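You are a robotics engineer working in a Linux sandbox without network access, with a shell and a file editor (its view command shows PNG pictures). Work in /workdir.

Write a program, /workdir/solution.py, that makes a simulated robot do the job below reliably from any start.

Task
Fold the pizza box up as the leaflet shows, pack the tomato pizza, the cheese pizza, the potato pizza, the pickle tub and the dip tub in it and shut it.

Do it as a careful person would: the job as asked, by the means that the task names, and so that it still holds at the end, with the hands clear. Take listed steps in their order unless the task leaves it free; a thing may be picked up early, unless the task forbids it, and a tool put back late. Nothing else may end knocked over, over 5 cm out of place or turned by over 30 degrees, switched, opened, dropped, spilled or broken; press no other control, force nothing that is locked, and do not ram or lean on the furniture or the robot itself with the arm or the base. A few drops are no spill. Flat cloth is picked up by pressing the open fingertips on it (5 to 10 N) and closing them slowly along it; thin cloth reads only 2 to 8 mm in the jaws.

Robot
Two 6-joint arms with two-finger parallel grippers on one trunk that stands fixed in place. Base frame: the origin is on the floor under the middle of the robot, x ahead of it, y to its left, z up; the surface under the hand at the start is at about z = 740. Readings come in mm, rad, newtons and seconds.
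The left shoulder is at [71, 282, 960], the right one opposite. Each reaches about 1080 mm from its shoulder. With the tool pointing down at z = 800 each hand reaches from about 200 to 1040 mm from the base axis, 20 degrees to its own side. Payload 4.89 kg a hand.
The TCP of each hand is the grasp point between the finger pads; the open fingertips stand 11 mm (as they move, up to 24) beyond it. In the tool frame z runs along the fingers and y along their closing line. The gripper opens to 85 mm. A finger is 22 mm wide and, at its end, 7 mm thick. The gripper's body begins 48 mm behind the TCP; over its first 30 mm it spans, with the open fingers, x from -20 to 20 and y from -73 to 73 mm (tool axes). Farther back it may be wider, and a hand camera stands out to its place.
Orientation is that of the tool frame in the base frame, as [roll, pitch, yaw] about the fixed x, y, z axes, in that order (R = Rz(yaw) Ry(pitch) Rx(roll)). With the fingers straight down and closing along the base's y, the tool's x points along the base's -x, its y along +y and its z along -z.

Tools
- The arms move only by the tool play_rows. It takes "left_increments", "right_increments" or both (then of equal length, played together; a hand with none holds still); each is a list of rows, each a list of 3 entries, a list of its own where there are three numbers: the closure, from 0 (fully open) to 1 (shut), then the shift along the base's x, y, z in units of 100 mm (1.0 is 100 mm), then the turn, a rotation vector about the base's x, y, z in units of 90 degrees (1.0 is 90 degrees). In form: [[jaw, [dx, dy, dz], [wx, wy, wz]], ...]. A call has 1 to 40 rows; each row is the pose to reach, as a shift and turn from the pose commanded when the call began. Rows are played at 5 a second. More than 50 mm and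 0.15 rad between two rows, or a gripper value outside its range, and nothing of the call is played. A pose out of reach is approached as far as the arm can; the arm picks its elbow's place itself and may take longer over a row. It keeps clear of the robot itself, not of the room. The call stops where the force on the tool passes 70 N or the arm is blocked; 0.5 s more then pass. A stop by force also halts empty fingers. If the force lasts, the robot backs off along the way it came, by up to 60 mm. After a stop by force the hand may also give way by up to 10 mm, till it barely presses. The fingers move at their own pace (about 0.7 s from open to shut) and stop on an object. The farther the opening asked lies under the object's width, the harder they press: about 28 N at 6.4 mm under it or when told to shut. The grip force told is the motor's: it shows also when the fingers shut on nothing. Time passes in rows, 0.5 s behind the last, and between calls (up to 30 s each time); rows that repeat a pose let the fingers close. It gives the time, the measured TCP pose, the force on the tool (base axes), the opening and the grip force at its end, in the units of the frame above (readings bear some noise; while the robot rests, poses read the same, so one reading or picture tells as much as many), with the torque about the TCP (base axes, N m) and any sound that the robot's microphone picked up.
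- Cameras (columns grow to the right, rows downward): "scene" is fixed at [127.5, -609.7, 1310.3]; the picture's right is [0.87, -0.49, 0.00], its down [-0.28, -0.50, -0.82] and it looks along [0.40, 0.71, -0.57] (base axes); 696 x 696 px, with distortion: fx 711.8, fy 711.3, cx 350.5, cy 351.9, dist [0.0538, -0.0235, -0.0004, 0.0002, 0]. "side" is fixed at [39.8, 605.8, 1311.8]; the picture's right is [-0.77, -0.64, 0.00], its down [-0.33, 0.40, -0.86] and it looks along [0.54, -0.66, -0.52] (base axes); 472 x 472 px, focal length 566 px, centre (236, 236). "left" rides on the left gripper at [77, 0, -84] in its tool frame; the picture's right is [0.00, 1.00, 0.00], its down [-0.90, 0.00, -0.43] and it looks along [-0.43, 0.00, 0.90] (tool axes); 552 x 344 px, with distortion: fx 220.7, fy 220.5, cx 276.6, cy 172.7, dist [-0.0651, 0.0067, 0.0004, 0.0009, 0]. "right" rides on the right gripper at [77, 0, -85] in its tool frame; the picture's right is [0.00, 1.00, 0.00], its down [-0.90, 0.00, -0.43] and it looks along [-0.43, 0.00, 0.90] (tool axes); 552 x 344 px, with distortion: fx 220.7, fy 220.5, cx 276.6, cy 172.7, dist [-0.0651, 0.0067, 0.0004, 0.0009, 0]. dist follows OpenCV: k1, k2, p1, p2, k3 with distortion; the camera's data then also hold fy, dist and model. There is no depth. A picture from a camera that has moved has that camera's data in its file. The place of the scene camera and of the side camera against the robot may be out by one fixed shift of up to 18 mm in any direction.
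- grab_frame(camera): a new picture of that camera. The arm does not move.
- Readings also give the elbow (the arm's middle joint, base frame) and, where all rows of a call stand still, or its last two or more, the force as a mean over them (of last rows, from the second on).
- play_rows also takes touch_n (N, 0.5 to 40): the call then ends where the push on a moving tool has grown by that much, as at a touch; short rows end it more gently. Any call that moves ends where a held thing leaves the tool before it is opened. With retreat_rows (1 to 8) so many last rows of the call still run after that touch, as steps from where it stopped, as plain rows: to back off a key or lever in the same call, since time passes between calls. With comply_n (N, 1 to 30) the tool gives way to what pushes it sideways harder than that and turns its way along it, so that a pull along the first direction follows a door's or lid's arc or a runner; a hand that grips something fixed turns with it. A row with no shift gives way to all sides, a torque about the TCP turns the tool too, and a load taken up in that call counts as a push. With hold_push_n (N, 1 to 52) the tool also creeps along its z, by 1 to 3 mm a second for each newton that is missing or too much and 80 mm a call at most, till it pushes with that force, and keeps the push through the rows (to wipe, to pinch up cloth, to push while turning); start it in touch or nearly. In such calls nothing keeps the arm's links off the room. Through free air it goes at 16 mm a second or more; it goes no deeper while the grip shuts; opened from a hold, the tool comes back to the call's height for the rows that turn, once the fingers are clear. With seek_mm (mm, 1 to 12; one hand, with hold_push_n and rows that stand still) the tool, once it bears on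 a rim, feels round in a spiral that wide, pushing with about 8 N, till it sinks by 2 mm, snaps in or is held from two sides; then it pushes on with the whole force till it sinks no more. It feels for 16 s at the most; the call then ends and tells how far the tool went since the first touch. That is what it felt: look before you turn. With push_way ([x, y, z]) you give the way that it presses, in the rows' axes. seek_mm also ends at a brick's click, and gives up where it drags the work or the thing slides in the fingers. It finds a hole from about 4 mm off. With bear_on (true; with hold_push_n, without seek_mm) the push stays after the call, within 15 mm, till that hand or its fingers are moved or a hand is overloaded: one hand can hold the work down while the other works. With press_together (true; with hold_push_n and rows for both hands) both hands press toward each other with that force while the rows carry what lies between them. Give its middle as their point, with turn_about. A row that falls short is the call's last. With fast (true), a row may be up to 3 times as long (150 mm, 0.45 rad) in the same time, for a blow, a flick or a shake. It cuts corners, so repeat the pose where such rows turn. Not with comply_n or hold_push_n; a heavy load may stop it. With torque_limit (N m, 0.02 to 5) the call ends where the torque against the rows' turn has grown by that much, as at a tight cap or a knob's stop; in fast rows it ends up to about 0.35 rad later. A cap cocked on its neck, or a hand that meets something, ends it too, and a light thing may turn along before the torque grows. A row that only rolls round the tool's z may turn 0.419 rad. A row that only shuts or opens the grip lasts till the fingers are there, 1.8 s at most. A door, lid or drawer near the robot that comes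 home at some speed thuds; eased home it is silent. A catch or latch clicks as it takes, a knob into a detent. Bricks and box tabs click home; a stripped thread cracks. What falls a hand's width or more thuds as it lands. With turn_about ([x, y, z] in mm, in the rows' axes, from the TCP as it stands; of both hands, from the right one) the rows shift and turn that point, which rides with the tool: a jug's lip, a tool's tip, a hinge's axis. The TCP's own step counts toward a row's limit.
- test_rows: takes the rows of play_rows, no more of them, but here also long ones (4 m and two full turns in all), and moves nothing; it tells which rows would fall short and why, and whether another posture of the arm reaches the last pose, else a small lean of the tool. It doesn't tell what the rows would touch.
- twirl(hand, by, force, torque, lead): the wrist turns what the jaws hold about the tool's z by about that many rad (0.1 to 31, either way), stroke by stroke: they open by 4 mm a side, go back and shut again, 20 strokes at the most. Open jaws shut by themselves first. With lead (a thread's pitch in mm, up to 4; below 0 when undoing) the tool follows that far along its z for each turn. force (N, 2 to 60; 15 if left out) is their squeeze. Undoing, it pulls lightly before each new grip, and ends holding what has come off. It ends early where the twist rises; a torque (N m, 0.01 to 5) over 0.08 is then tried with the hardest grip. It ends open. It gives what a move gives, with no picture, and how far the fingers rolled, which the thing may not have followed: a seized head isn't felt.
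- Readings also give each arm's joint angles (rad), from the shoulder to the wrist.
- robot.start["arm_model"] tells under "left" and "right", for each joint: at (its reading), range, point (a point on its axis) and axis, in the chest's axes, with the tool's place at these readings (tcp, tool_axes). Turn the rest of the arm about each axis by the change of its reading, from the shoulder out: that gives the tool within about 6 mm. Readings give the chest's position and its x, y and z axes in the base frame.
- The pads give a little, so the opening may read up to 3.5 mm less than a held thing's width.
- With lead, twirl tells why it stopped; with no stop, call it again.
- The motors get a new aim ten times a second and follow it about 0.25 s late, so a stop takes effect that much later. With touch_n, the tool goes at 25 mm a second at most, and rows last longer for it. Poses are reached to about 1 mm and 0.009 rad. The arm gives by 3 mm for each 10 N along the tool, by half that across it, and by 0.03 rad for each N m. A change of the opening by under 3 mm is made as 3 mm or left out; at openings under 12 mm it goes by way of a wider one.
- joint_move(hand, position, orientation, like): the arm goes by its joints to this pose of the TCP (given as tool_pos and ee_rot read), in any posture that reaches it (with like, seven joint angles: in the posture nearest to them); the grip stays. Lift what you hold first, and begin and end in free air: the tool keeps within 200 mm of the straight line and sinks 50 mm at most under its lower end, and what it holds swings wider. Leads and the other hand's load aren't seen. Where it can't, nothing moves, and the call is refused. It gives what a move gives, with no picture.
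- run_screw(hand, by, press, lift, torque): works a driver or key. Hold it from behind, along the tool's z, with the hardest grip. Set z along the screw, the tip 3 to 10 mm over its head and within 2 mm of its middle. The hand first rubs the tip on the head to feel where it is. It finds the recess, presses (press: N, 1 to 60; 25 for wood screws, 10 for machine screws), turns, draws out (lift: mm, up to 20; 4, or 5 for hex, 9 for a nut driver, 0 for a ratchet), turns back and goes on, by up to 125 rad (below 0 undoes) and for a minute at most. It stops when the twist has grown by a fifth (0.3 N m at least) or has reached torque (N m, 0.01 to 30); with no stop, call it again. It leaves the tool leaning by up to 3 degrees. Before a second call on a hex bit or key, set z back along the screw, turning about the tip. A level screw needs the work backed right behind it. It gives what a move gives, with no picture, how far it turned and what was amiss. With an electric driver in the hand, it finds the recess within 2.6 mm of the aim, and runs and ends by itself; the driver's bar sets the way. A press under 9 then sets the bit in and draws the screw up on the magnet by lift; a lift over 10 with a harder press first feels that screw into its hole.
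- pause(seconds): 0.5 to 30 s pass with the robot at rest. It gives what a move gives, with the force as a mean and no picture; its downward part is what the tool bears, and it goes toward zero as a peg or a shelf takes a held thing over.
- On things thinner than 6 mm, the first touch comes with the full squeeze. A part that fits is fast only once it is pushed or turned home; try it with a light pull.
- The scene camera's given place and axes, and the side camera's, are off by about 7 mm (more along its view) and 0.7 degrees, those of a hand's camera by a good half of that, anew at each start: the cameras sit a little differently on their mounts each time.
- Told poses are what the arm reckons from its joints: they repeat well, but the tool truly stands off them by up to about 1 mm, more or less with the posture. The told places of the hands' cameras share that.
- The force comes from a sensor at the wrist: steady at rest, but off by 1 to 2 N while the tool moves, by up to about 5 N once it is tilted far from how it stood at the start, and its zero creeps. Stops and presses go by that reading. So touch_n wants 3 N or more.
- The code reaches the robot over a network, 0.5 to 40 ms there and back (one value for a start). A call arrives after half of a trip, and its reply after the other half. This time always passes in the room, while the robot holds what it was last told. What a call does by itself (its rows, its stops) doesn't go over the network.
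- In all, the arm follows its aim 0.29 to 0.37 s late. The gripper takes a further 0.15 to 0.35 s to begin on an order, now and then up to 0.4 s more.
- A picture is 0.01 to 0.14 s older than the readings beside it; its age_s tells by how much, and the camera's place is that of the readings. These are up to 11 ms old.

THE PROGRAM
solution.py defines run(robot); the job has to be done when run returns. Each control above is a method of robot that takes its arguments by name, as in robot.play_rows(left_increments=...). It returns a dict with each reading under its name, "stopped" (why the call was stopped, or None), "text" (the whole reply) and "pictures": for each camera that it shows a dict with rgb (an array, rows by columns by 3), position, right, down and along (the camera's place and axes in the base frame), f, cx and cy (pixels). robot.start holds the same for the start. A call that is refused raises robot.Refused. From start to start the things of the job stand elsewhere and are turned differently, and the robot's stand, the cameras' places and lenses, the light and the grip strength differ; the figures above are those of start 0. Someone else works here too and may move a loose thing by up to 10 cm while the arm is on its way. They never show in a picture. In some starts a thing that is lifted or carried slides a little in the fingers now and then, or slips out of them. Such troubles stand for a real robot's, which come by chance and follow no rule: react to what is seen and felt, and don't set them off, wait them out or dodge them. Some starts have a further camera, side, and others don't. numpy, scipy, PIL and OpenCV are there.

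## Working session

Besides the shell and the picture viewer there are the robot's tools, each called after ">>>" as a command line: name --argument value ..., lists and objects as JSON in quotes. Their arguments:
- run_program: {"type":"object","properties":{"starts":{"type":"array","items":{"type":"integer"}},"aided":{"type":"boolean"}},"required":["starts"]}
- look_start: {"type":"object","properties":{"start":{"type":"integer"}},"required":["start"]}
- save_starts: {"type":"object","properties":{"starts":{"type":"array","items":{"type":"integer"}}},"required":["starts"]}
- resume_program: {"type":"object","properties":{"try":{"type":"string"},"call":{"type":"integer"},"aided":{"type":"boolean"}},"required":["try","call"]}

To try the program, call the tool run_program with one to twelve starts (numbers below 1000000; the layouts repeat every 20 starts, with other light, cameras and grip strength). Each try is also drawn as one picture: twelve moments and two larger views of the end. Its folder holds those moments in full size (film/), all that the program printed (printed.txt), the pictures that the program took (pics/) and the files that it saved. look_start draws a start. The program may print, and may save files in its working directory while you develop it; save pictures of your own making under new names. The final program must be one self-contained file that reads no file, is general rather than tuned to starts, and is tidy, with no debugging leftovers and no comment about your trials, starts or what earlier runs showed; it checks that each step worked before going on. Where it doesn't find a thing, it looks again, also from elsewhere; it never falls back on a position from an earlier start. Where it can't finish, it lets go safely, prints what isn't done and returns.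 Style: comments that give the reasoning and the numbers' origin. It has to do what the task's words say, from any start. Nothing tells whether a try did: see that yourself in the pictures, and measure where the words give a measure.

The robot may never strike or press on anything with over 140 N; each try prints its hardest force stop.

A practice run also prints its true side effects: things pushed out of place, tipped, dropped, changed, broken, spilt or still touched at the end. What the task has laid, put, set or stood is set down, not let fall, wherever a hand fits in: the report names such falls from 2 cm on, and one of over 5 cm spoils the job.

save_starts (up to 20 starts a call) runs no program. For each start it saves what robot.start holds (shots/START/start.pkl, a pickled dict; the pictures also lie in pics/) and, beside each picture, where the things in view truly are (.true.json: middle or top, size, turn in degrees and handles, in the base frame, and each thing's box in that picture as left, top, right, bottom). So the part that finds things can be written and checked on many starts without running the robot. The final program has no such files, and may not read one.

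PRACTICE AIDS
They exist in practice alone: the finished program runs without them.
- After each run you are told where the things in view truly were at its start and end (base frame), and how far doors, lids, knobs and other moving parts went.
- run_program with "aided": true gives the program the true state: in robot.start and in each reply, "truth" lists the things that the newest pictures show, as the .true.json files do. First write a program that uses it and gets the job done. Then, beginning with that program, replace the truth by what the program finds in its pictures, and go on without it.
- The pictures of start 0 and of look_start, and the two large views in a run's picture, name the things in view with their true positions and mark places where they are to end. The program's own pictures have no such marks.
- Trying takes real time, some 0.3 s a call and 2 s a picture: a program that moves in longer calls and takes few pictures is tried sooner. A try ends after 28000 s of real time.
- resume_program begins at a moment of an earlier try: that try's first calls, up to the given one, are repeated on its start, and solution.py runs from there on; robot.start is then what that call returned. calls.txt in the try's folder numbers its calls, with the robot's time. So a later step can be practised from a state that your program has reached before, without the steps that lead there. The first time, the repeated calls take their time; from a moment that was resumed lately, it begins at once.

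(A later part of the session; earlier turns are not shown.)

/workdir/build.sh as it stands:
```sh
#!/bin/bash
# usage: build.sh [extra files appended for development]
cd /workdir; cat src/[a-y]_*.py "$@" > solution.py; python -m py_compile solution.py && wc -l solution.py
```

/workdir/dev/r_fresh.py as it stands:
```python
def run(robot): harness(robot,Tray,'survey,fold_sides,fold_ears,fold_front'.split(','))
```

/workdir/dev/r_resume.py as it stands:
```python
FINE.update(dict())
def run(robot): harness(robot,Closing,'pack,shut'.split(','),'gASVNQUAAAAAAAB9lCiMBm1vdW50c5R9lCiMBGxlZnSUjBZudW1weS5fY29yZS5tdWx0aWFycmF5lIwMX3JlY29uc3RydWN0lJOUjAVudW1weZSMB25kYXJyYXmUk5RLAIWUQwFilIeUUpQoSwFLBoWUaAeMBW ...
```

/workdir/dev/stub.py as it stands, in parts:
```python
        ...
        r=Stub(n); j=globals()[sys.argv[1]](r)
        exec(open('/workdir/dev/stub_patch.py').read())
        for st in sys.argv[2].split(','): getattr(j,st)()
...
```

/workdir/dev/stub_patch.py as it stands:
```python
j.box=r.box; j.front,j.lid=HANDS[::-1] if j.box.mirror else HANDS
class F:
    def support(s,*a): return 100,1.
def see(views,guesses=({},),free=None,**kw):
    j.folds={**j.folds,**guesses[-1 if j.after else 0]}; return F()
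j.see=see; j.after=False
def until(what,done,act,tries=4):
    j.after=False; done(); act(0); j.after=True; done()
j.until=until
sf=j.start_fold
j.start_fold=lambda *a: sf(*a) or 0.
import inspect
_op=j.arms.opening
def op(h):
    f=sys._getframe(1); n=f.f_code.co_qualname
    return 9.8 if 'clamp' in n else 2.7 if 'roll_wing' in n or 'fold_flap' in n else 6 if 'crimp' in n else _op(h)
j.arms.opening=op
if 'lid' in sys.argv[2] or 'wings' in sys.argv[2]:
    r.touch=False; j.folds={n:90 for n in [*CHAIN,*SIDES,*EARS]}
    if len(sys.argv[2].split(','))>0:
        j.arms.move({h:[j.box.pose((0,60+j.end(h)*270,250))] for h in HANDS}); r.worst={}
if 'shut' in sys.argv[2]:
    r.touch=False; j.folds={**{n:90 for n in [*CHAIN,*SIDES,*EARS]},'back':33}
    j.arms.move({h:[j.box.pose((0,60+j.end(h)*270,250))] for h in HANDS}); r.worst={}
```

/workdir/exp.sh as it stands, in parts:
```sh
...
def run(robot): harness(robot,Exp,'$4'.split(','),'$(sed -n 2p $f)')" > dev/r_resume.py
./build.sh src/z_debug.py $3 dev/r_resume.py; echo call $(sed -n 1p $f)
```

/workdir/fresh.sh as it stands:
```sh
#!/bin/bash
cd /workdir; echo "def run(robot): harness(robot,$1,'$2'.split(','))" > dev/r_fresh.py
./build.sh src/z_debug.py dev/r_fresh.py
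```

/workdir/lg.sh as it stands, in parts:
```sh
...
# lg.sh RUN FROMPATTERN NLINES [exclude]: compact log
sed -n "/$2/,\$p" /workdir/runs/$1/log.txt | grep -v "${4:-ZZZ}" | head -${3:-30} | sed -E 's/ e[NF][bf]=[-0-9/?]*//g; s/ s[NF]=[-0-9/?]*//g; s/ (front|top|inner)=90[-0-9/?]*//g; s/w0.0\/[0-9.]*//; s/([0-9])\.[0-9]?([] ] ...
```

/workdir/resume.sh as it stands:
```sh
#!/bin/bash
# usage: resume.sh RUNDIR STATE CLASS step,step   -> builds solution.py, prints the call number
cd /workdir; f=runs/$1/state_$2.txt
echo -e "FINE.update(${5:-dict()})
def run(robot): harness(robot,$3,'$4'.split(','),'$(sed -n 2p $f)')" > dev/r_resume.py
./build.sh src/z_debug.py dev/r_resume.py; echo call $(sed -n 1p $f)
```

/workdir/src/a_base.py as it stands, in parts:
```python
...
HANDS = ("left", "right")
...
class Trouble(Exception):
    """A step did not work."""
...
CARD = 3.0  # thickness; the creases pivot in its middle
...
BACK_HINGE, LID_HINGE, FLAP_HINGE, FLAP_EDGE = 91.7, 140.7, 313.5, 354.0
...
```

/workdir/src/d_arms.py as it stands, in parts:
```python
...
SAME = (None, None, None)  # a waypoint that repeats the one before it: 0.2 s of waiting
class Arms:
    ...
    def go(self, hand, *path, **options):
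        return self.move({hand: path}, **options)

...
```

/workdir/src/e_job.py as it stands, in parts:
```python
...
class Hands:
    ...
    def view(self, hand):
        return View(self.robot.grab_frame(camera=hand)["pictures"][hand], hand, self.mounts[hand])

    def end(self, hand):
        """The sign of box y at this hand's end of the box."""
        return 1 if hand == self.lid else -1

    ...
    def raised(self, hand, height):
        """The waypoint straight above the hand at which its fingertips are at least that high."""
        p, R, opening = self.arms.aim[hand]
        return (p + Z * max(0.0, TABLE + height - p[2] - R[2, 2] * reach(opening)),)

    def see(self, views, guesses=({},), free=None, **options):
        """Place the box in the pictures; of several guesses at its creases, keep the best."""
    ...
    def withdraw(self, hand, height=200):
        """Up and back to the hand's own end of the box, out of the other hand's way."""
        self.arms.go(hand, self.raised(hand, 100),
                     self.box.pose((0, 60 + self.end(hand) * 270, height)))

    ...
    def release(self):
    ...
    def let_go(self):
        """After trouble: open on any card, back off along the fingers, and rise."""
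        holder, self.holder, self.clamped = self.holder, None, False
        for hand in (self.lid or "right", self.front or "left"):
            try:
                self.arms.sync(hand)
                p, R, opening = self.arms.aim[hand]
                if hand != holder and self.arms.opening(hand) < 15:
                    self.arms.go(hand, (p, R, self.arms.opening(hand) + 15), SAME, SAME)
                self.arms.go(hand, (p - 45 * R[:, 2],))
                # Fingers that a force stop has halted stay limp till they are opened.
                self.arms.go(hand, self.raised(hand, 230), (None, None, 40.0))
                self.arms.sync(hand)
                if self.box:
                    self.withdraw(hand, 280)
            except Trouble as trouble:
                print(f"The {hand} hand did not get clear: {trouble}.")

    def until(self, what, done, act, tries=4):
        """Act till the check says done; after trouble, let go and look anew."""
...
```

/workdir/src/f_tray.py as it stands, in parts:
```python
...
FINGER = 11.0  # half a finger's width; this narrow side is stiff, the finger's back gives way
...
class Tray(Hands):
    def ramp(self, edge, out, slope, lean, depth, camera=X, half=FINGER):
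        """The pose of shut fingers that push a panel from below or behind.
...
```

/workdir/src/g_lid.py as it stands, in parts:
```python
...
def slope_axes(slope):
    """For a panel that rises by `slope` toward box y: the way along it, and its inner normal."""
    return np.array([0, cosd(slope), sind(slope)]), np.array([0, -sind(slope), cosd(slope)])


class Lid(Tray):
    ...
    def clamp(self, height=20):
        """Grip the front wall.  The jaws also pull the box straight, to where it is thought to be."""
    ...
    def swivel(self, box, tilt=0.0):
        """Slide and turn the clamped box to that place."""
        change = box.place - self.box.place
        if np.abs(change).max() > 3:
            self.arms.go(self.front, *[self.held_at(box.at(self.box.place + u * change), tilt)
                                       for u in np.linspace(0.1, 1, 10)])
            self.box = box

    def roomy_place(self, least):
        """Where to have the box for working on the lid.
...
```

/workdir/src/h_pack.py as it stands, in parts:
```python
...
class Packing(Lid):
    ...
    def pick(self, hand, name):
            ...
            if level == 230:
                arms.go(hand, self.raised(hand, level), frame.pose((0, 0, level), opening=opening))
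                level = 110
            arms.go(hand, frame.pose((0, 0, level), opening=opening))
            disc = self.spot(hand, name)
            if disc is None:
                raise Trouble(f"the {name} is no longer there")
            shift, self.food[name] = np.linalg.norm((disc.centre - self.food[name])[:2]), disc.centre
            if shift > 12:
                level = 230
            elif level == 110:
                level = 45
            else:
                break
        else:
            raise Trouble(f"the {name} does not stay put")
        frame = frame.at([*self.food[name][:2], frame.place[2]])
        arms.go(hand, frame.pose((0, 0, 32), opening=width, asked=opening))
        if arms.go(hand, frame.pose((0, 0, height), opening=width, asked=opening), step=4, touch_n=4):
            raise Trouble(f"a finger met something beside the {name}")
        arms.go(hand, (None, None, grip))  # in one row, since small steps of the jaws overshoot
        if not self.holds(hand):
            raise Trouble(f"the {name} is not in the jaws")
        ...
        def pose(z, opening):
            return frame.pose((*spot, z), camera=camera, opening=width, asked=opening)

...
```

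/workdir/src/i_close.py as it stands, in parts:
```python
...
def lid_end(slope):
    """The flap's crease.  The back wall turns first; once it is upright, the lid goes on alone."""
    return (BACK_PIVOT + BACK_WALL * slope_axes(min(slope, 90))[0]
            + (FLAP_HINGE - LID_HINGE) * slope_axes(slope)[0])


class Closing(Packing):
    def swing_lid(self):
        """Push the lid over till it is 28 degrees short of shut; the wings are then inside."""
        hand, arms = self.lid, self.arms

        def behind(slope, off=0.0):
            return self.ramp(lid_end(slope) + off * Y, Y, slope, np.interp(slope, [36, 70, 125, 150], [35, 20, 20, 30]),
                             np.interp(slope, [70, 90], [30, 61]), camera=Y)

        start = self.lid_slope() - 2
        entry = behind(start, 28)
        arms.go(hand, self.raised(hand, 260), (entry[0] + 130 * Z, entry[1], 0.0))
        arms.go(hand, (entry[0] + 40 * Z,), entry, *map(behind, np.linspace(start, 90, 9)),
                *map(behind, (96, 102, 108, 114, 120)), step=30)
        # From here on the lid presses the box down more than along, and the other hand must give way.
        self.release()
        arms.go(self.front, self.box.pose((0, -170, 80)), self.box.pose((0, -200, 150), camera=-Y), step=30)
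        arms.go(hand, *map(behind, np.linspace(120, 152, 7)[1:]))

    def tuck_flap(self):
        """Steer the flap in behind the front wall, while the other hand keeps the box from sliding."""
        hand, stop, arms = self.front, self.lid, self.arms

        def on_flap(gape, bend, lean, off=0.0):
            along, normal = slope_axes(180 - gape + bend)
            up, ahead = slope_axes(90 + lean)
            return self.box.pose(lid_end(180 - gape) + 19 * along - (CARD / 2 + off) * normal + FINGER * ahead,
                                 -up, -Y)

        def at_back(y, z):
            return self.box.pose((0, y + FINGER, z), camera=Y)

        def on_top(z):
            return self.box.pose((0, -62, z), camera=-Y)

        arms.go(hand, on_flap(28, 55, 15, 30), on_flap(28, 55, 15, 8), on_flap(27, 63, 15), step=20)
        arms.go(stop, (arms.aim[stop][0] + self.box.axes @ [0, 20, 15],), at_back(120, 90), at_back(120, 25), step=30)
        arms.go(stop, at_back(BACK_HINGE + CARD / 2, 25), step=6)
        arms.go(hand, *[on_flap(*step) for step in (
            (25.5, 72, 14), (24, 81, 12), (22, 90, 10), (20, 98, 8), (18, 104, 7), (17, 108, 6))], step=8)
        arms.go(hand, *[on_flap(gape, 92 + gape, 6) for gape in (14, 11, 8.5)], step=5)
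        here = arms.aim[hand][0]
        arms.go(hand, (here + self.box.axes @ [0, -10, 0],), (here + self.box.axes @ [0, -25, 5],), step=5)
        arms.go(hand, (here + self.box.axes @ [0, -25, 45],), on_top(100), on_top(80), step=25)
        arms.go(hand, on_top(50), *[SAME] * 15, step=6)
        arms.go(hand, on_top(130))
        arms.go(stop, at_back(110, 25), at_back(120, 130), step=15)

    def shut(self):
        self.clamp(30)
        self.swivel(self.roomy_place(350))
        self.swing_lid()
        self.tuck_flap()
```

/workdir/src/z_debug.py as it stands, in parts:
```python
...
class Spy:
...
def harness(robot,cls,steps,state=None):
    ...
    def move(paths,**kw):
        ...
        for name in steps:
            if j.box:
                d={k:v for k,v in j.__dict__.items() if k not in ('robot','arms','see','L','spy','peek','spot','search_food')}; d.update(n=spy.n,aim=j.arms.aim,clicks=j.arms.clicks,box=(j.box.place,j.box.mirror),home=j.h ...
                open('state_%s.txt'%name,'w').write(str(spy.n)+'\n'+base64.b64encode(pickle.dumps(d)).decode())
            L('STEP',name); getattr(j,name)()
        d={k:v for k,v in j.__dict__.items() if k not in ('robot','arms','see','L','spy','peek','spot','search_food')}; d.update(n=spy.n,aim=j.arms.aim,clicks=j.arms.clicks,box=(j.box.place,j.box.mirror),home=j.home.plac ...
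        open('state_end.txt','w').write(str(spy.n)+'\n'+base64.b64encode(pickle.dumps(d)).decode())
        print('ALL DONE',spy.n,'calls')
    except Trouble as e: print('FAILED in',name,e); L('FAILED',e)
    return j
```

View /workdir/runs/060_start6/film.png

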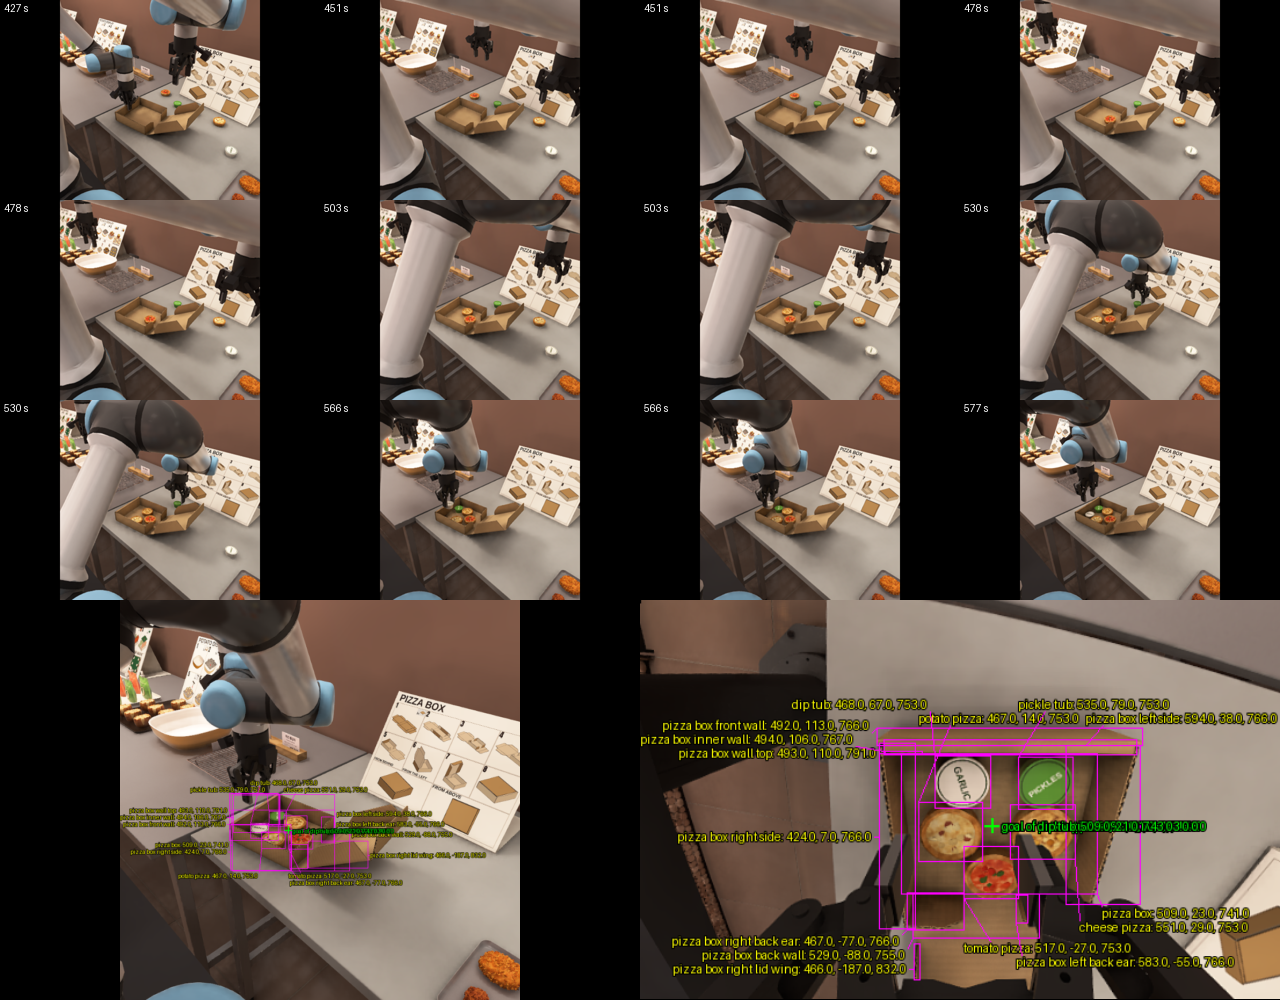

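```bash
cd /workdir
python - <<'E'
import re
p='src/i_close.py'; s=open(p).read()
s=s[:s.index('class Closing')]+'''class Closing(Packing):
    def swing_lid(self):
        """Push the lid over till it is 28 degrees short of shut; the wings are then inside."""
        hand, arms = self.lid, self.arms

        def behind(slope, off=0.0):
            lean = np.interp(slope, [36, 70, 125, 150], [35, 20, 20, 30])
            return self.ramp(lid_end(slope) + off * Y, Y, slope, lean, np.interp(slope, [70, 90], [30, 61]), Y)

        # A lid that has sprung open again leans forward on a back wall that leans backward.
        start = min(self.folds["back"] + self.folds["lid"] - 4, 100)
        entry = behind(start, 28 + 0.8 * max(self.folds["lid"] - 5, 0))
        arms.go(hand, self.raised(hand, 260), (entry[0] + 130 * Z, entry[1], 0.0))
        arms.go(hand, (entry[0] + 40 * Z,), entry, *map(behind, np.linspace(start, 120, int((120 - start) / 6))),
                step=30)
        # From here on the lid presses the box down more than along, and the other hand must give way.
        self.release()
        arms.go(self.front, self.box.pose((0, -170, 80)), self.box.pose((0, -200, 150), camera=-Y), step=30)
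        arms.go(hand, *map(behind, np.linspace(120, 152, 7)[1:]))

    def at_back(self, y, z):
        return self.box.pose((0, y + FINGER, z), camera=Y)

    def tuck_flap(self):
        """Steer the flap in behind the front wall, while the other hand keeps the box from sliding."""
        hand, stop, arms = self.front, self.lid, self.arms

        def on_flap(gape, bend, lean, off=0.0):
            along, normal = slope_axes(180 - gape + bend)
            up, ahead = slope_axes(90 + lean)
            return self.box.pose(lid_end(180 - gape) + 19 * along - (CARD / 2 + off) * normal + FINGER * ahead,
                                 -up, -Y)

        arms.go(hand, on_flap(28, 55, 15, 30), on_flap(28, 55, 15, 8), on_flap(27, 63, 15), step=20)
        arms.go(stop, (arms.aim[stop][0] + self.box.axes @ [0, 20, 15],), self.at_back(120, 90),
                self.at_back(120, 25), step=30)
        arms.go(stop, self.at_back(BACK_HINGE + CARD / 2, 25), step=6)
        arms.go(hand, *[on_flap(*step) for step in (
            (25.5, 72, 14), (24, 81, 12), (22, 90, 10), (20, 98, 8), (18, 104, 7), (17, 108, 6))], step=8)
        arms.go(hand, *[on_flap(gape, 92 + gape, 6) for gape in (14, 11, 8.5)], step=5)
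        here = arms.aim[hand][0]
        arms.go(hand, (here + self.box.axes @ [0, -10, 0],), (here + self.box.axes @ [0, -25, 5],), step=5)
        arms.go(hand, (here + self.box.axes @ [0, -25, 45],), step=25)
        arms.go(stop, self.at_back(110, 25), self.at_back(120, 130), step=15)

    def press_lid(self, height):
        """The lid's top is 53 mm up when it lies on the walls; 3 mm less makes 10 N."""
        def on_top(z):
            return self.box.pose((0, -62, z), camera=-Y)

        self.arms.go(self.front, self.raised(self.front, height + 20), on_top(height + 20), on_top(height), step=25)
        self.arms.go(self.front, on_top(50), *[SAME] * 15, step=6)
        self.arms.go(self.front, on_top(60), on_top(130), step=25)

    def gape(self):
        return 180 - self.folds["back"] - self.folds["lid"]

    def look_shut(self):
        """Seen aslant from either end, a gaping lid changes the outline by 3 mm a degree."""
        shapes = [{"back": back, "lid": lid, "flap": flap}
                  for back, lid, flap in ((88, 92, 88), (86, 85, 95), (70, 60, 60), (55, 41, 60), (35, 2, 55))]
        for height in (250, 320):
            self.arms.move({hand: [self.raised(hand, 230), self.box.pose(
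                (0, self.end(hand) * 190, height), camera=self.end(hand) * Y, opening=85.0)] for hand in HANDS})
            try:
                return self.see([self.view(hand) for hand in HANDS], shapes, {"back": 6, "lid": 8, "flap": 8})
            except Trouble:
                continue
        raise Trouble("the box was not recognised")

    def shut(self):
        tried = False

        def done():
            if tried:
                self.look_shut()
            return self.gape() < 2.5

        def act(_):
            nonlocal tried
            tried = True
            # The flap is 40 mm long: at a gape under 13 degrees it is in, and only needs a press.
            if self.gape() < 13:
                self.withdraw(self.lid, 250)
                return self.press_lid(100)
            self.withdraw(self.lid, 280)
            self.clamp(30)
            self.swivel(self.roomy_place(350))
            self.swing_lid()
            self.tuck_flap()
            self.press_lid(80)

        self.until("shut the lid", done, act)
'''
open(p,'w').write(s)
p='src/h_pack.py'; s=open(p).read()
s=s.replace('''            if shift > 12:
                level = 230
            elif level == 110:
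                level = 45
            else:
                break
''','''            if shift > (12 if level == 110 else 4):
                level = 230
            elif level == 110:
                level = 45
            else:
                break
''')
open(p,'w').write(s)
E
python dev/stub.py Closing shut 0 6 9 10 11 13 14 15 16 17 2>&1 | tail -12; ./resume.sh 060_start6 shut Closing shut "tuck_flap=3,press_lid=30"
```

```text
Traceback (most recent call last):
  File "/workdir/dev/stub.py", line 63, in <module>
    for st in sys.argv[2].split(','): getattr(j,st)()
                                      ~~~~~~~~~~~~~^^
  File "<string>", line 1585, in shut
  File "<string>", line 8, in until
  File "<string>", line 1569, in done
  File "<string>", line 1548, in gape
KeyError: 'lid'
1686 solution.py
call 369
```

```bash
cd /workdir && sed -i "s/'back':33}/'back':33,'lid':1}; j.home=j.box/" dev/stub_patch.py && python - <<'E'
s=open('/workdir/dev/stub_patch.py').read()
s=s.replace("j.folds={**j.folds,**guesses[-1 if j.after else 0]}; return F()","j.folds={**j.folds,**guesses[-1 if j.after else 0]}; return F()")
open('/workdir/dev/stub_patch.py','w').write(s)
E
python dev/stub.py Closing shut $(seq 0 19) 2>&1 | tail -20
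```

```text
Traceback (most recent call last):
  File "/workdir/dev/stub.py", line 63, in <module>
    for st in sys.argv[2].split(','): getattr(j,st)()
                                      ~~~~~~~~~~~~~^^
  File "<string>", line 1585, in shut
  File "<string>", line 8, in until
  File "<string>", line 1579, in act
  File "<string>", line 1092, in clamp
  File "<string>", line 1073, in check_jaws
Trouble: the jaws do not hold the front wall
```

>>> resume_program --try "060_start6" --call 369 --aided true

```text
start 6: the program ran to its end; ended at 685 s after 87 calls; force stops 0; side effects: none; picture: runs/061_start6/film.png
truly, at the start (base frame, mm): pizza box middle [509.0, 21.0, 741.0], turned -170.0 degrees; tomato pizza middle [765.0, 108.0, 750.0], turned 124.0 degrees; pizza box inside top [510.0, 20.0, 743.0], turned -170.0 degrees; cheese pizza middle [728.0, -128.0, 750.0], turned 83.0 degrees; potato pizza middle [749.0, -263.0, 750.0], turned 123.0 degrees; pickle tub middle [718.0, -27.0, 750.0], turned 129.0 degrees; dip tub middle [611.0, -397.0, 750.0], turned 17.0 degrees; pizza box lid flap middle [566.0, -308.0, 741.0], turned to 0.0 degrees (shut 90.0, open 0.0); pizza box front wall middle [490.0, 136.0, 741.0], turned to -0.0 degrees (shut 90.0, open 0.0); pizza box left front ear middle [599.0, 156.0, 741.0], turned to -0.0 degrees (shut 90.0, open 0.0); small croquette middle [520.0, -515.0, 759.0], turned -90.0 degrees; pizza box wall top middle [485.0, 164.0, 741.0], turned to -0.0 degrees (shut 90.0, open 0.0); pizza box inner wall middle [480.0, 191.0, 741.0], turned to 0.0 degrees (shut 90.0, open 0.0); pizza box left side middle [619.0, 40.0, 741.0], turned to 0.0 degrees (shut 90.0, open 0.0); pizza box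 lid middle [548.0, -203.0, 741.0], turned to 0.0 degrees (shut 90.0, open 0.0); chicken bite middle [442.0, -510.0, 758.0], turned -90.0 degrees
truly, at the end (base frame, mm): pizza box middle [507.0, 23.0, 741.0], turned -169.0 degrees; tomato pizza middle [516.0, -27.0, 753.0], turned 45.0 degrees; pizza box inside top [507.0, 22.0, 743.0], turned -169.0 degrees; cheese pizza middle [549.0, 29.0, 753.0], turned 110.0 degrees; potato pizza middle [466.0, 14.0, 753.0], turned 134.0 degrees; pickle tub middle [533.0, 79.0, 753.0], turned 50.0 degrees; dip tub middle [466.0, 67.0, 753.0], turned -62.0 degrees; pizza box wall top middle [491.0, 110.0, 791.0], turned to 86.2 degrees (shut 90.0, open 0.0); pizza box back wall middle [524.0, -68.0, 766.0], turned to 87.5 degrees (shut 90.0, open 0.0); pizza box front wall middle [490.0, 114.0, 766.0], turned to 89.4 degrees (shut 90.0, open 0.0); pizza box inner wall middle [492.0, 107.0, 767.0], turned to 92.9 degrees (shut 90.0, open 0.0); pizza box lid flap middle [492.0, 102.0, 768.0], turned to 86.3 degrees (shut 90.0, open 0.0); pizza box left back ear middle [581.0, -53.0, 766.0], turned to 89.4 degrees (shut 90.0, open 0.0); pizza box right back ear middle [465.0, -74.0, 766.0], turned to 89.4 degrees (shut 90.0, open 0.0); pizza box lid middle [508.0, 16.0, 789.0], turned to 93.4 degrees (shut 90.0, open 0.0); pizza box left lid wing middle [587.0, 34.0, 770.0], turned to 93.6 degrees (shut 90.0, open 0.0)
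truly, parts that move: pizza box lid flap turns from 90 (shut) to 0 (open) degrees: 0 at the start, 0 to 103.1 on the way, 86.3 at the end; pizza box front wall turns from 90 (shut) to 0 (open) degrees: -0 at the start, -0 to 89.8 on the way, 89.4 at the end; pizza box left front ear turns from 90 (shut) to 0 (open) degrees: -0 at the start, -0 to -0 on the way, -0 at the end; pizza box wall top turns from 90 (shut) to 0 (open) degrees: -0 at the start, -0 to 87.7 on the way, 86.2 at the end; pizza box inner wall turns from 90 (shut) to 0 (open) degrees: 0 at the start, 0 to 93.4 on the way, 92.9 at the end; pizza box left side turns from 90 (shut) to 0 (open) degrees: 0 at the start, 0 to 89.8 on the way, 89.8 at the end; pizza box lid turns from 90 (shut) to 0 (open) degrees: 0 at the start, 0 to 93.4 on the way, 93.4 at the end; pizza box right front ear turns from 90 (shut) to 0 (open) degrees: 89.6 at the start, 89.6 to 89.6 on the way, 89.6 at the end
FAILED in shut could not shut the lid
```

```bash
cd /workdir && cat runs/061_start6/log.txt | sed -E 's/ e[NF][bf]=[-0-9/?]*//g; s/ s[NF]=[-0-9/?]*//g; s/ (front|top|inner)=[-0-9/?]*//g; s/  */ /g' | cut -c1-170 | head -70; ls runs/061_start6
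```

```text
369 573 STEP shut
370 577 withdraw r [ 0.7 329.9 280.4] F[ 0.5 -0.7 -0.4] w0.0/18.2 
371 580 look l [-10. -40.8 249.6] F[-1.1 0.3 1.2] w83.1/0.0 
372 580 SEE [507.7 24.6 190.5] err [-1.3 1.6 0.5] n=180 0.98 back=31/? lid=3/1 flap=56/57 wN=91/96 wF=91/94
373 582 clamp l [ -0.8 -88.3 62.9] F[-1.2 0.9 1.4] w30.0/0.1 
374 584 clamp l [ -1. -88. 30.6] F[-1.9 0. 0.8] w30.0/0.1 
375 586 clamp l [ -1. -88. 30.] F[-1.1 -0.2 0.6] w9.8/24.8 
376 589 swivel l [ -0.1 -84.6 29.9] F[-1.2 0.9 0.6] w9.8/25.0 
377 592 swing_lid r [ -0.4 304.2 210.4] F[-1. 0.2 -0.3] w0.0/18.0 
378 597 swing_lid r [ 0.3 47.9 144.4] F[0.2 1.8 0.7] w0.0/15.6 
379 599 release l [ -0.3 -88.2 75.1] F[-0.7 0.5 0.2] w31.6/0.1 
380 602 swing_lid l [ -0.9 -199.8 149.9] F[-0.9 1.1 0.2] w0.0/20.8 
381 604 swing_lid r [ 0.1 3.2 99.5] F[-1.3 0.9 -0.1] w0.0/14.8 
382 607 tuck_flap l [ -1. -89. 116.8] F[-0.9 -0.7 1.3] w0.0/15.2 
385 607 true back=87 lid=65 flap=67 wN=96 wF=94 [-0.7 -3. 0.7]
386 609 tuck_flap r [ 0.1 131.1 25.2] F[-1. -0.1 0.1] w0.0/17.6 
389 609 true back=87 lid=66 flap=66 wF=94 [-0.7 -3. 0.7]
390 611 tuck_flap r [ -0.5 104.3 25.2] F[-0.2 0.1 -0.4] w0.0/17.9 
391 612 tuck_flap l [ -0.4 -88.1 96.3] F[-1.4 -1.5 1.9] w0.0/15.3 
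394 612 true back=86 lid=72 flap=88 wN=96 [-0.7 -3. 0.7]
395 613 tuck_flap l [ -1.3 -86.8 81.1] F[-0.6 -3.8 2.3] w0.0/15.3 
398 613 true back=86 lid=76 flap=103 wF=94 [-0.5 -2.1 0.7]
399 615 tuck_flap l [ -0.8 -91.6 55.7] F[ 0.3 -1.9 1.9] w0.0/15.1 
402 615 true back=87 lid=84 flap=98 wF=94 [-0.5 -2.1 0.7]
403 617 tuck_flap l [ -0.9 -115.5 60.7] F[-1.3 0.5 0.9] w0.0/20.4 
404 618 tuck_flap l [ -0.7 -115.7 100.4] F[-0.4 1.3 0.4] w0.0/20.8 
405 621 tuck_flap r [ 0.1 131. 129.6] F[ 0.1 -0.7 -0.9] w0.0/17.8 
406 622 press_lid l [ -0.5 -61.6 80. ] F[-1.3 0.8 1.2] w0.0/20.3 
409 622 true lid=85 flap=91 wN=96 wF=94 [-0.5 -2.1 0.7]
410 627 press_lid l [ -0.9 -61.6 49.7] F[-1.2 0.6 1.3] w0.0/14.7 
413 627 true lid=93 flap=86 wN=95 wF=94 [-0.5 -2.1 0.7]
414 629 press_lid l [ -0.9 -61.9 130.3] F[-0.2 0.7 0.3] w0.0/19.7 
415 631 look_shut l [ -0.2 -189.5 249.7] F[-1. 1.9 0.7] w84.6/0.1 r [ -0.1 190.2 249.8] F[-0.4 0.6 0.2] w85.0/0.1 
417 631 SEE [506.9 23.8 190.9] err [-0.1 0.8 -0.1] n=309 1.00 back=88/88 lid=88/93 flap=95/86 wN=91/95 wF=91/?
418 636 withdraw r [ -0.3 329.9 249.8] F[ 0.2 -0.4 -0.6] w0.0/19.4 
419 639 press_lid l [ -1.2 -61.6 99.5] F[-1.4 1. 1. ] w0.0/19.6 
422 639 true lid=93 flap=86 wN=95 wF=94 [0. 0.8 0.1]
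423 644 press_lid l [ -1.3 -61.6 49.5] F[-0.7 -0.2 1.1] w0.0/14.5 
426 644 true lid=93 flap=86 wN=95 wF=94 [0. 0.8 0.1]
427 646 press_lid l [ -1. -61.4 129.8] F[-1.1 0.2 0.5] w0.0/19.4 
428 650 look_shut l [ -0.7 -189.7 249.6] F[-0.7 1.2 0.8] w84.6/0.0 r [ -0. 189.9 250. ] F[-0.3 0.8 -0.2] w84.6/0.0 
430 650 SEE [506.6 24. 190.8] err [-0.4 1. -0.2] n=306 1.00 back=88/88 lid=88/93 flap=95/86 wN=91/? wF=91/94
431 654 withdraw r [ -0.1 330.2 249.7] F[-0.1 0.3 -0.4] w0.0/18.7 
432 656 press_lid l [ -0.5 -61.5 99.8] F[-1. 0.9 1. ] w0.0/17.8 
435 656 true lid=93 flap=86 wN=95 wF=94 [-0.2 1. 0.2]
436 662 press_lid l [ -0.8 -61.4 49.6] F[-1.7 0.5 1.2] w0.0/14.9 
439 662 true lid=93 flap=86 wN=95 wF=94 [-0.2 1. 0.2]
440 663 press_lid l [ -0.7 -62. 129.9] F[-1. 0.4 0.1] w0.0/18.1 
441 667 look_shut l [ -0.5 -189.6 249.4] F[-1.4 0.9 0.6] w84.6/0.0 r [ 0.1 190.2 250.1] F[-0.1 0. 0.8] w85.0/0.1 
443 667 SEE [506.6 24.1 190.8] err [-0.4 1.1 -0.2] n=309 1.00 back=88/88 lid=88/93 flap=95/86 wN=91/? wF=91/94
444 672 withdraw r [ -0.6 330.2 250.2] F[ 0.3 -0.6 -0.4] w0.0/18.6 
445 674 press_lid l [ -0.6 -61.1 99.7] F[-1. 0.6 1. ] w0.0/19.8 
448 674 true lid=93 flap=86 wN=95 wF=94 [-0.1 1.2 0.2]
449 680 press_lid l [ -0.7 -61.1 49.8] F[-1. 0.5 1. ] w0.0/20.4 
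452 680 true lid=93 flap=86 wN=95 wF=94 [-0.1 1.2 0.2]
453 681 press_lid l [ -0.3 -61.6 129.5] F[-0.8 0.8 0.1] w0.0/20.5 
454 685 look_shut l [ -0.8 -189.4 249.3] F[-0.6 0.2 0. ] w85.0/0.0 r [ -0.1 189.7 249.8] F[0.2 0.2 0.1] w85.0/0.0 
456 685 SEE [506.7 24.3 190.8] err [-0.3 1.3 -0.2] n=312 1.00 back=88/88 lid=88/93 flap=95/86 wN=91/? wF=91/94
456 685 FAILED could not shut the lid
calls.txt
film
film.png
log.txt
pics
printed.txt
see_372.png
see_417.png
see_430.png
see_443.png
see_456.png
solution.py
state_shut.txt
```

View /workdir/runs/061_start6/see_417.png

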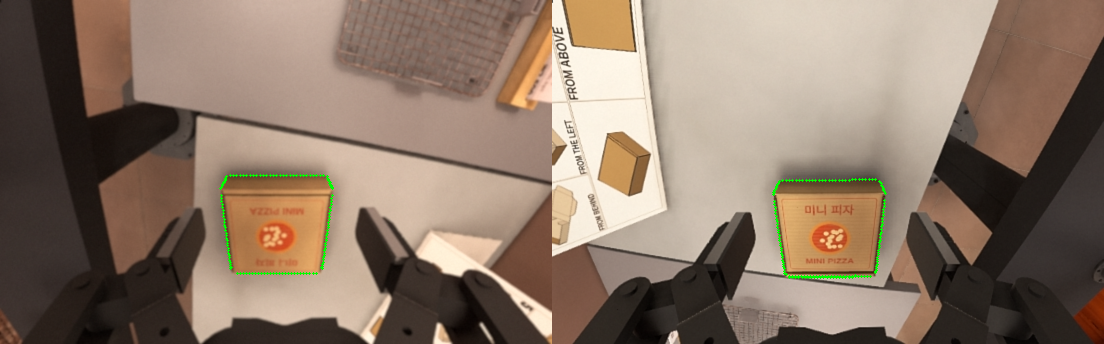

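```bash
cd /workdir && ls runs/061_start6/pics | grep png | tr '\n' ' '; cat dev/vis.py dev/ana.py
```

```text
419_right.png 422_left.png 434_left.png 435_right.png 436_scene.png 438_left.png 439_right.png 440_scene.png 443_left.png 444_right.png 445_scene.png 447_left.png 448_right.png 449_scene.png 451_left.png 452_right.png 453_scene.png 458_left.png 459_right.png 460_scene.png 462_left.png 463_right.png 464_scene.png 467_left.png 468_right.png 471_left.png 472_right.png 473_scene.png 475_left.png 476_right.png 477_scene.png 480_left.png 481_right.png 484_left.png 485_right.png 486_scene.png 488_left.png 489_right.png 490_scene.png 493_left.png 494_right.png 497_left.png 498_right.png 499_scene.png 501_left.png 502_right.png 503_scene.png 506_left.png 507_right.png import numpy as np, cv2, pickle, json, glob
def project(pic,P):
    P=np.asarray(P,float)-np.asarray(pic['position'])
    z=P@np.asarray(pic['along']); x=P@np.asarray(pic['right'])/z; y=P@np.asarray(pic['down'])/z
    if 'dist' in pic:
        k1,k2,p1,p2,k3=pic['dist']; r=x*x+y*y; g=1+r*(k1+r*(k2+r*k3))
        x,y=x*g+2*p1*x*y+p2*(r+2*x*x),y*g+p1*(r+2*y*y)+2*p2*x*y
    u=np.stack([pic['cx']+pic['f']*x,pic['cy']+pic.get('fy',pic['f'])*y],-1)
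    u[z<=1]=-1e4
    return u
def ortho(pic,x0=230,x1=930,y0=-500,y1=550,res=2.5,z=742):
    xs=np.arange(x1,x0,-res); ys=np.arange(y1,y0,-res)
    G=np.stack(np.broadcast_arrays(xs[:,None],ys[None,:],float(z)),-1)
    u=project(pic,G).astype(np.float32)
    return cv2.remap(pic['rgb'],u[...,0],u[...,1],cv2.INTER_LINEAR)
def load(f):
    p=json.load(open(f[:-4]+'.json')); p['rgb']=cv2.imread(f)[...,::-1].copy(); return p
def start(s): return pickle.load(open(f'/workdir/shots/{s}/start.pkl','rb'))
def save(f,im): cv2.imwrite(f,np.ascontiguousarray(im[...,::-1]))
def tile(ims,n):
    h=max(i.shape[0] for i in ims); w=max(i.shape[1] for i in ims)
    W=np.zeros((h*((len(ims)+n-1)//n),w*n,3),np.uint8)
    for k,i in enumerate(ims): W[k//n*h:k//n*h+i.shape[0],k%n*w:k%n*w+i.shape[1]]=i
    return W
def sheet(files,n,out='/workdir/pics/v.png',scale=1,crop=None):
    ims=[cv2.imread(f)[...,::-1] for f in files]
    if crop: ims=[i[crop[1]:crop[3],crop[0]:crop[2]] for i in ims]
    save(out,tile([cv2.resize(i,None,fx=scale,fy=scale,interpolation=cv2.INTER_CUBIC if scale>1 else cv2.INTER_AREA) for i in ims],n))
"""helpers: load the program's library + a run's pictures"""
import sys,json,glob,pickle,base64,re
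exec(''.join(open(f).read() for f in sorted(glob.glob('/workdir/src/[a-y]_*.py'))))
exec(open('/workdir/dev/vis.py').read())
np.set_printoptions(precision=2,suppress=True,linewidth=200)
def state(f): return pickle.loads(base64.b64decode(open(f).read().split('\n')[1]))
```

```bash
cd /workdir
python - <<'E'
p='src/i_close.py'; s=open(p).read()
s=s.replace('return self.gape() < 2.5','return self.gape() < 6  # up to 4 degrees, the lid\'s edge stays within the tray\'s outline')
s=s.replace('''"""The lid's top is 53 mm up when it lies on the walls; 3 mm less makes 10 N."""''','''"""Push the lid down between the walls till it is level; the flap's friction then holds it."""''')
s=s.replace('on_top(50), *[SAME] * 15','on_top(50.5), *[SAME] * 15')
s=s.replace('''"""Seen aslant from either end, a gaping lid changes the outline by 3 mm a degree."""''','''"""Look at the box from both ends, which also takes the hands clear of it."""''')
s=s.replace('''self.folds["back"] - self.folds["lid"]

    def look_shut''','''self.folds["back"] - self.folds["lid"]

    def look_shut''')
open(p,'w').write(s)
open('src/j_run.py','w').write('''

def run(robot):
    job = Closing(robot)
    steps = [
        ("find the blank", job.survey),
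        ("fold the side walls up", job.fold_sides),
        ("fold the four ears in", job.fold_ears),
        ("roll the front wall over and lock it", job.fold_front),
        ("raise the back wall and lid", job.raise_lid),
        ("fold the lid's wings in", job.fold_wings),
        ("fold the lid's flap in", job.fold_flap),
        ("pack the pizzas and tubs", job.pack),
        ("shut the box", job.shut),
    ]
    for k, (_, step) in enumerate(steps):
        try:
            step()
        except Exception as trouble:  # whatever it was, the hands must not stay on the work
            job.let_go()
            print(f"Stopped: {trouble}. Not done: {'; '.join(what for what, _ in steps[k:])}.")
            return
    print("The box is folded, packed and shut.")
''')
p='src/z_debug.py'; s=open(p).read()
s=s.replace("    except Trouble as e: print('FAILED in',name,e); L('FAILED',e)\n","    except Trouble as e: print('FAILED in',name,e); L('FAILED',e); j.let_go()\n    except Exception as e: print('CRASHED in',name,repr(e)[:100]); L('CRASHED',traceback.format_exc()[-900:])\n")
open(p,'w').write(s)
p='src/e_job.py'; s=open(p).read()
s=s.replace("self.arms.go(hand, self.raised(hand, 230), (None, None, 40.0))","self.arms.go(hand, self.raised(hand, 230), (None, None, max(opening, 40.0)))")
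open(p,'w').write(s)
p='dev/stub_patch.py'; s=open(p).read()
s=s.replace("return 9.8 if 'clamp' in n","n=n+sys._getframe(2).f_code.co_qualname if 'check_jaws' in n else n\n    return 9.8 if 'clamp' in n")
open(p,'w').write(s)
E
python dev/stub.py Closing shut $(seq 0 19) 2>&1 | tail -20; python dev/stub.py Closing fold_front 0 11 2>&1 | tail -5
```

```text
0 t=52 wristx 189.58@swing_lid:1505 axis 197.9@swing_lid:1505
1 t=48 
2 t=48 
3 t=48 
4 t=48 
5 t=48 
6 t=48 
7 t=49 
8 t=48 
9 t=48 
10 t=51 axis 210.65@swing_lid:1505
11 t=51 
12 t=48 
13 t=52 axis 190.72@swing_lid:1505
14 t=51 
15 t=48 limit 0.24@swing_lid:1506
16 t=48 
17 t=51 axis 209.99@swing_lid:1505
18 t=48 
19 t=48 
0 t=63 arms 122.55@tuck_front:975
11 t=64 arms 122.59@tuck_front:975
```

```bash
cd /workdir && ./fresh.sh Closing survey,fold_sides,fold_ears,fold_front,raise_lid,fold_wings,fold_flap,pack,shut
```

```text
1709 solution.py
```

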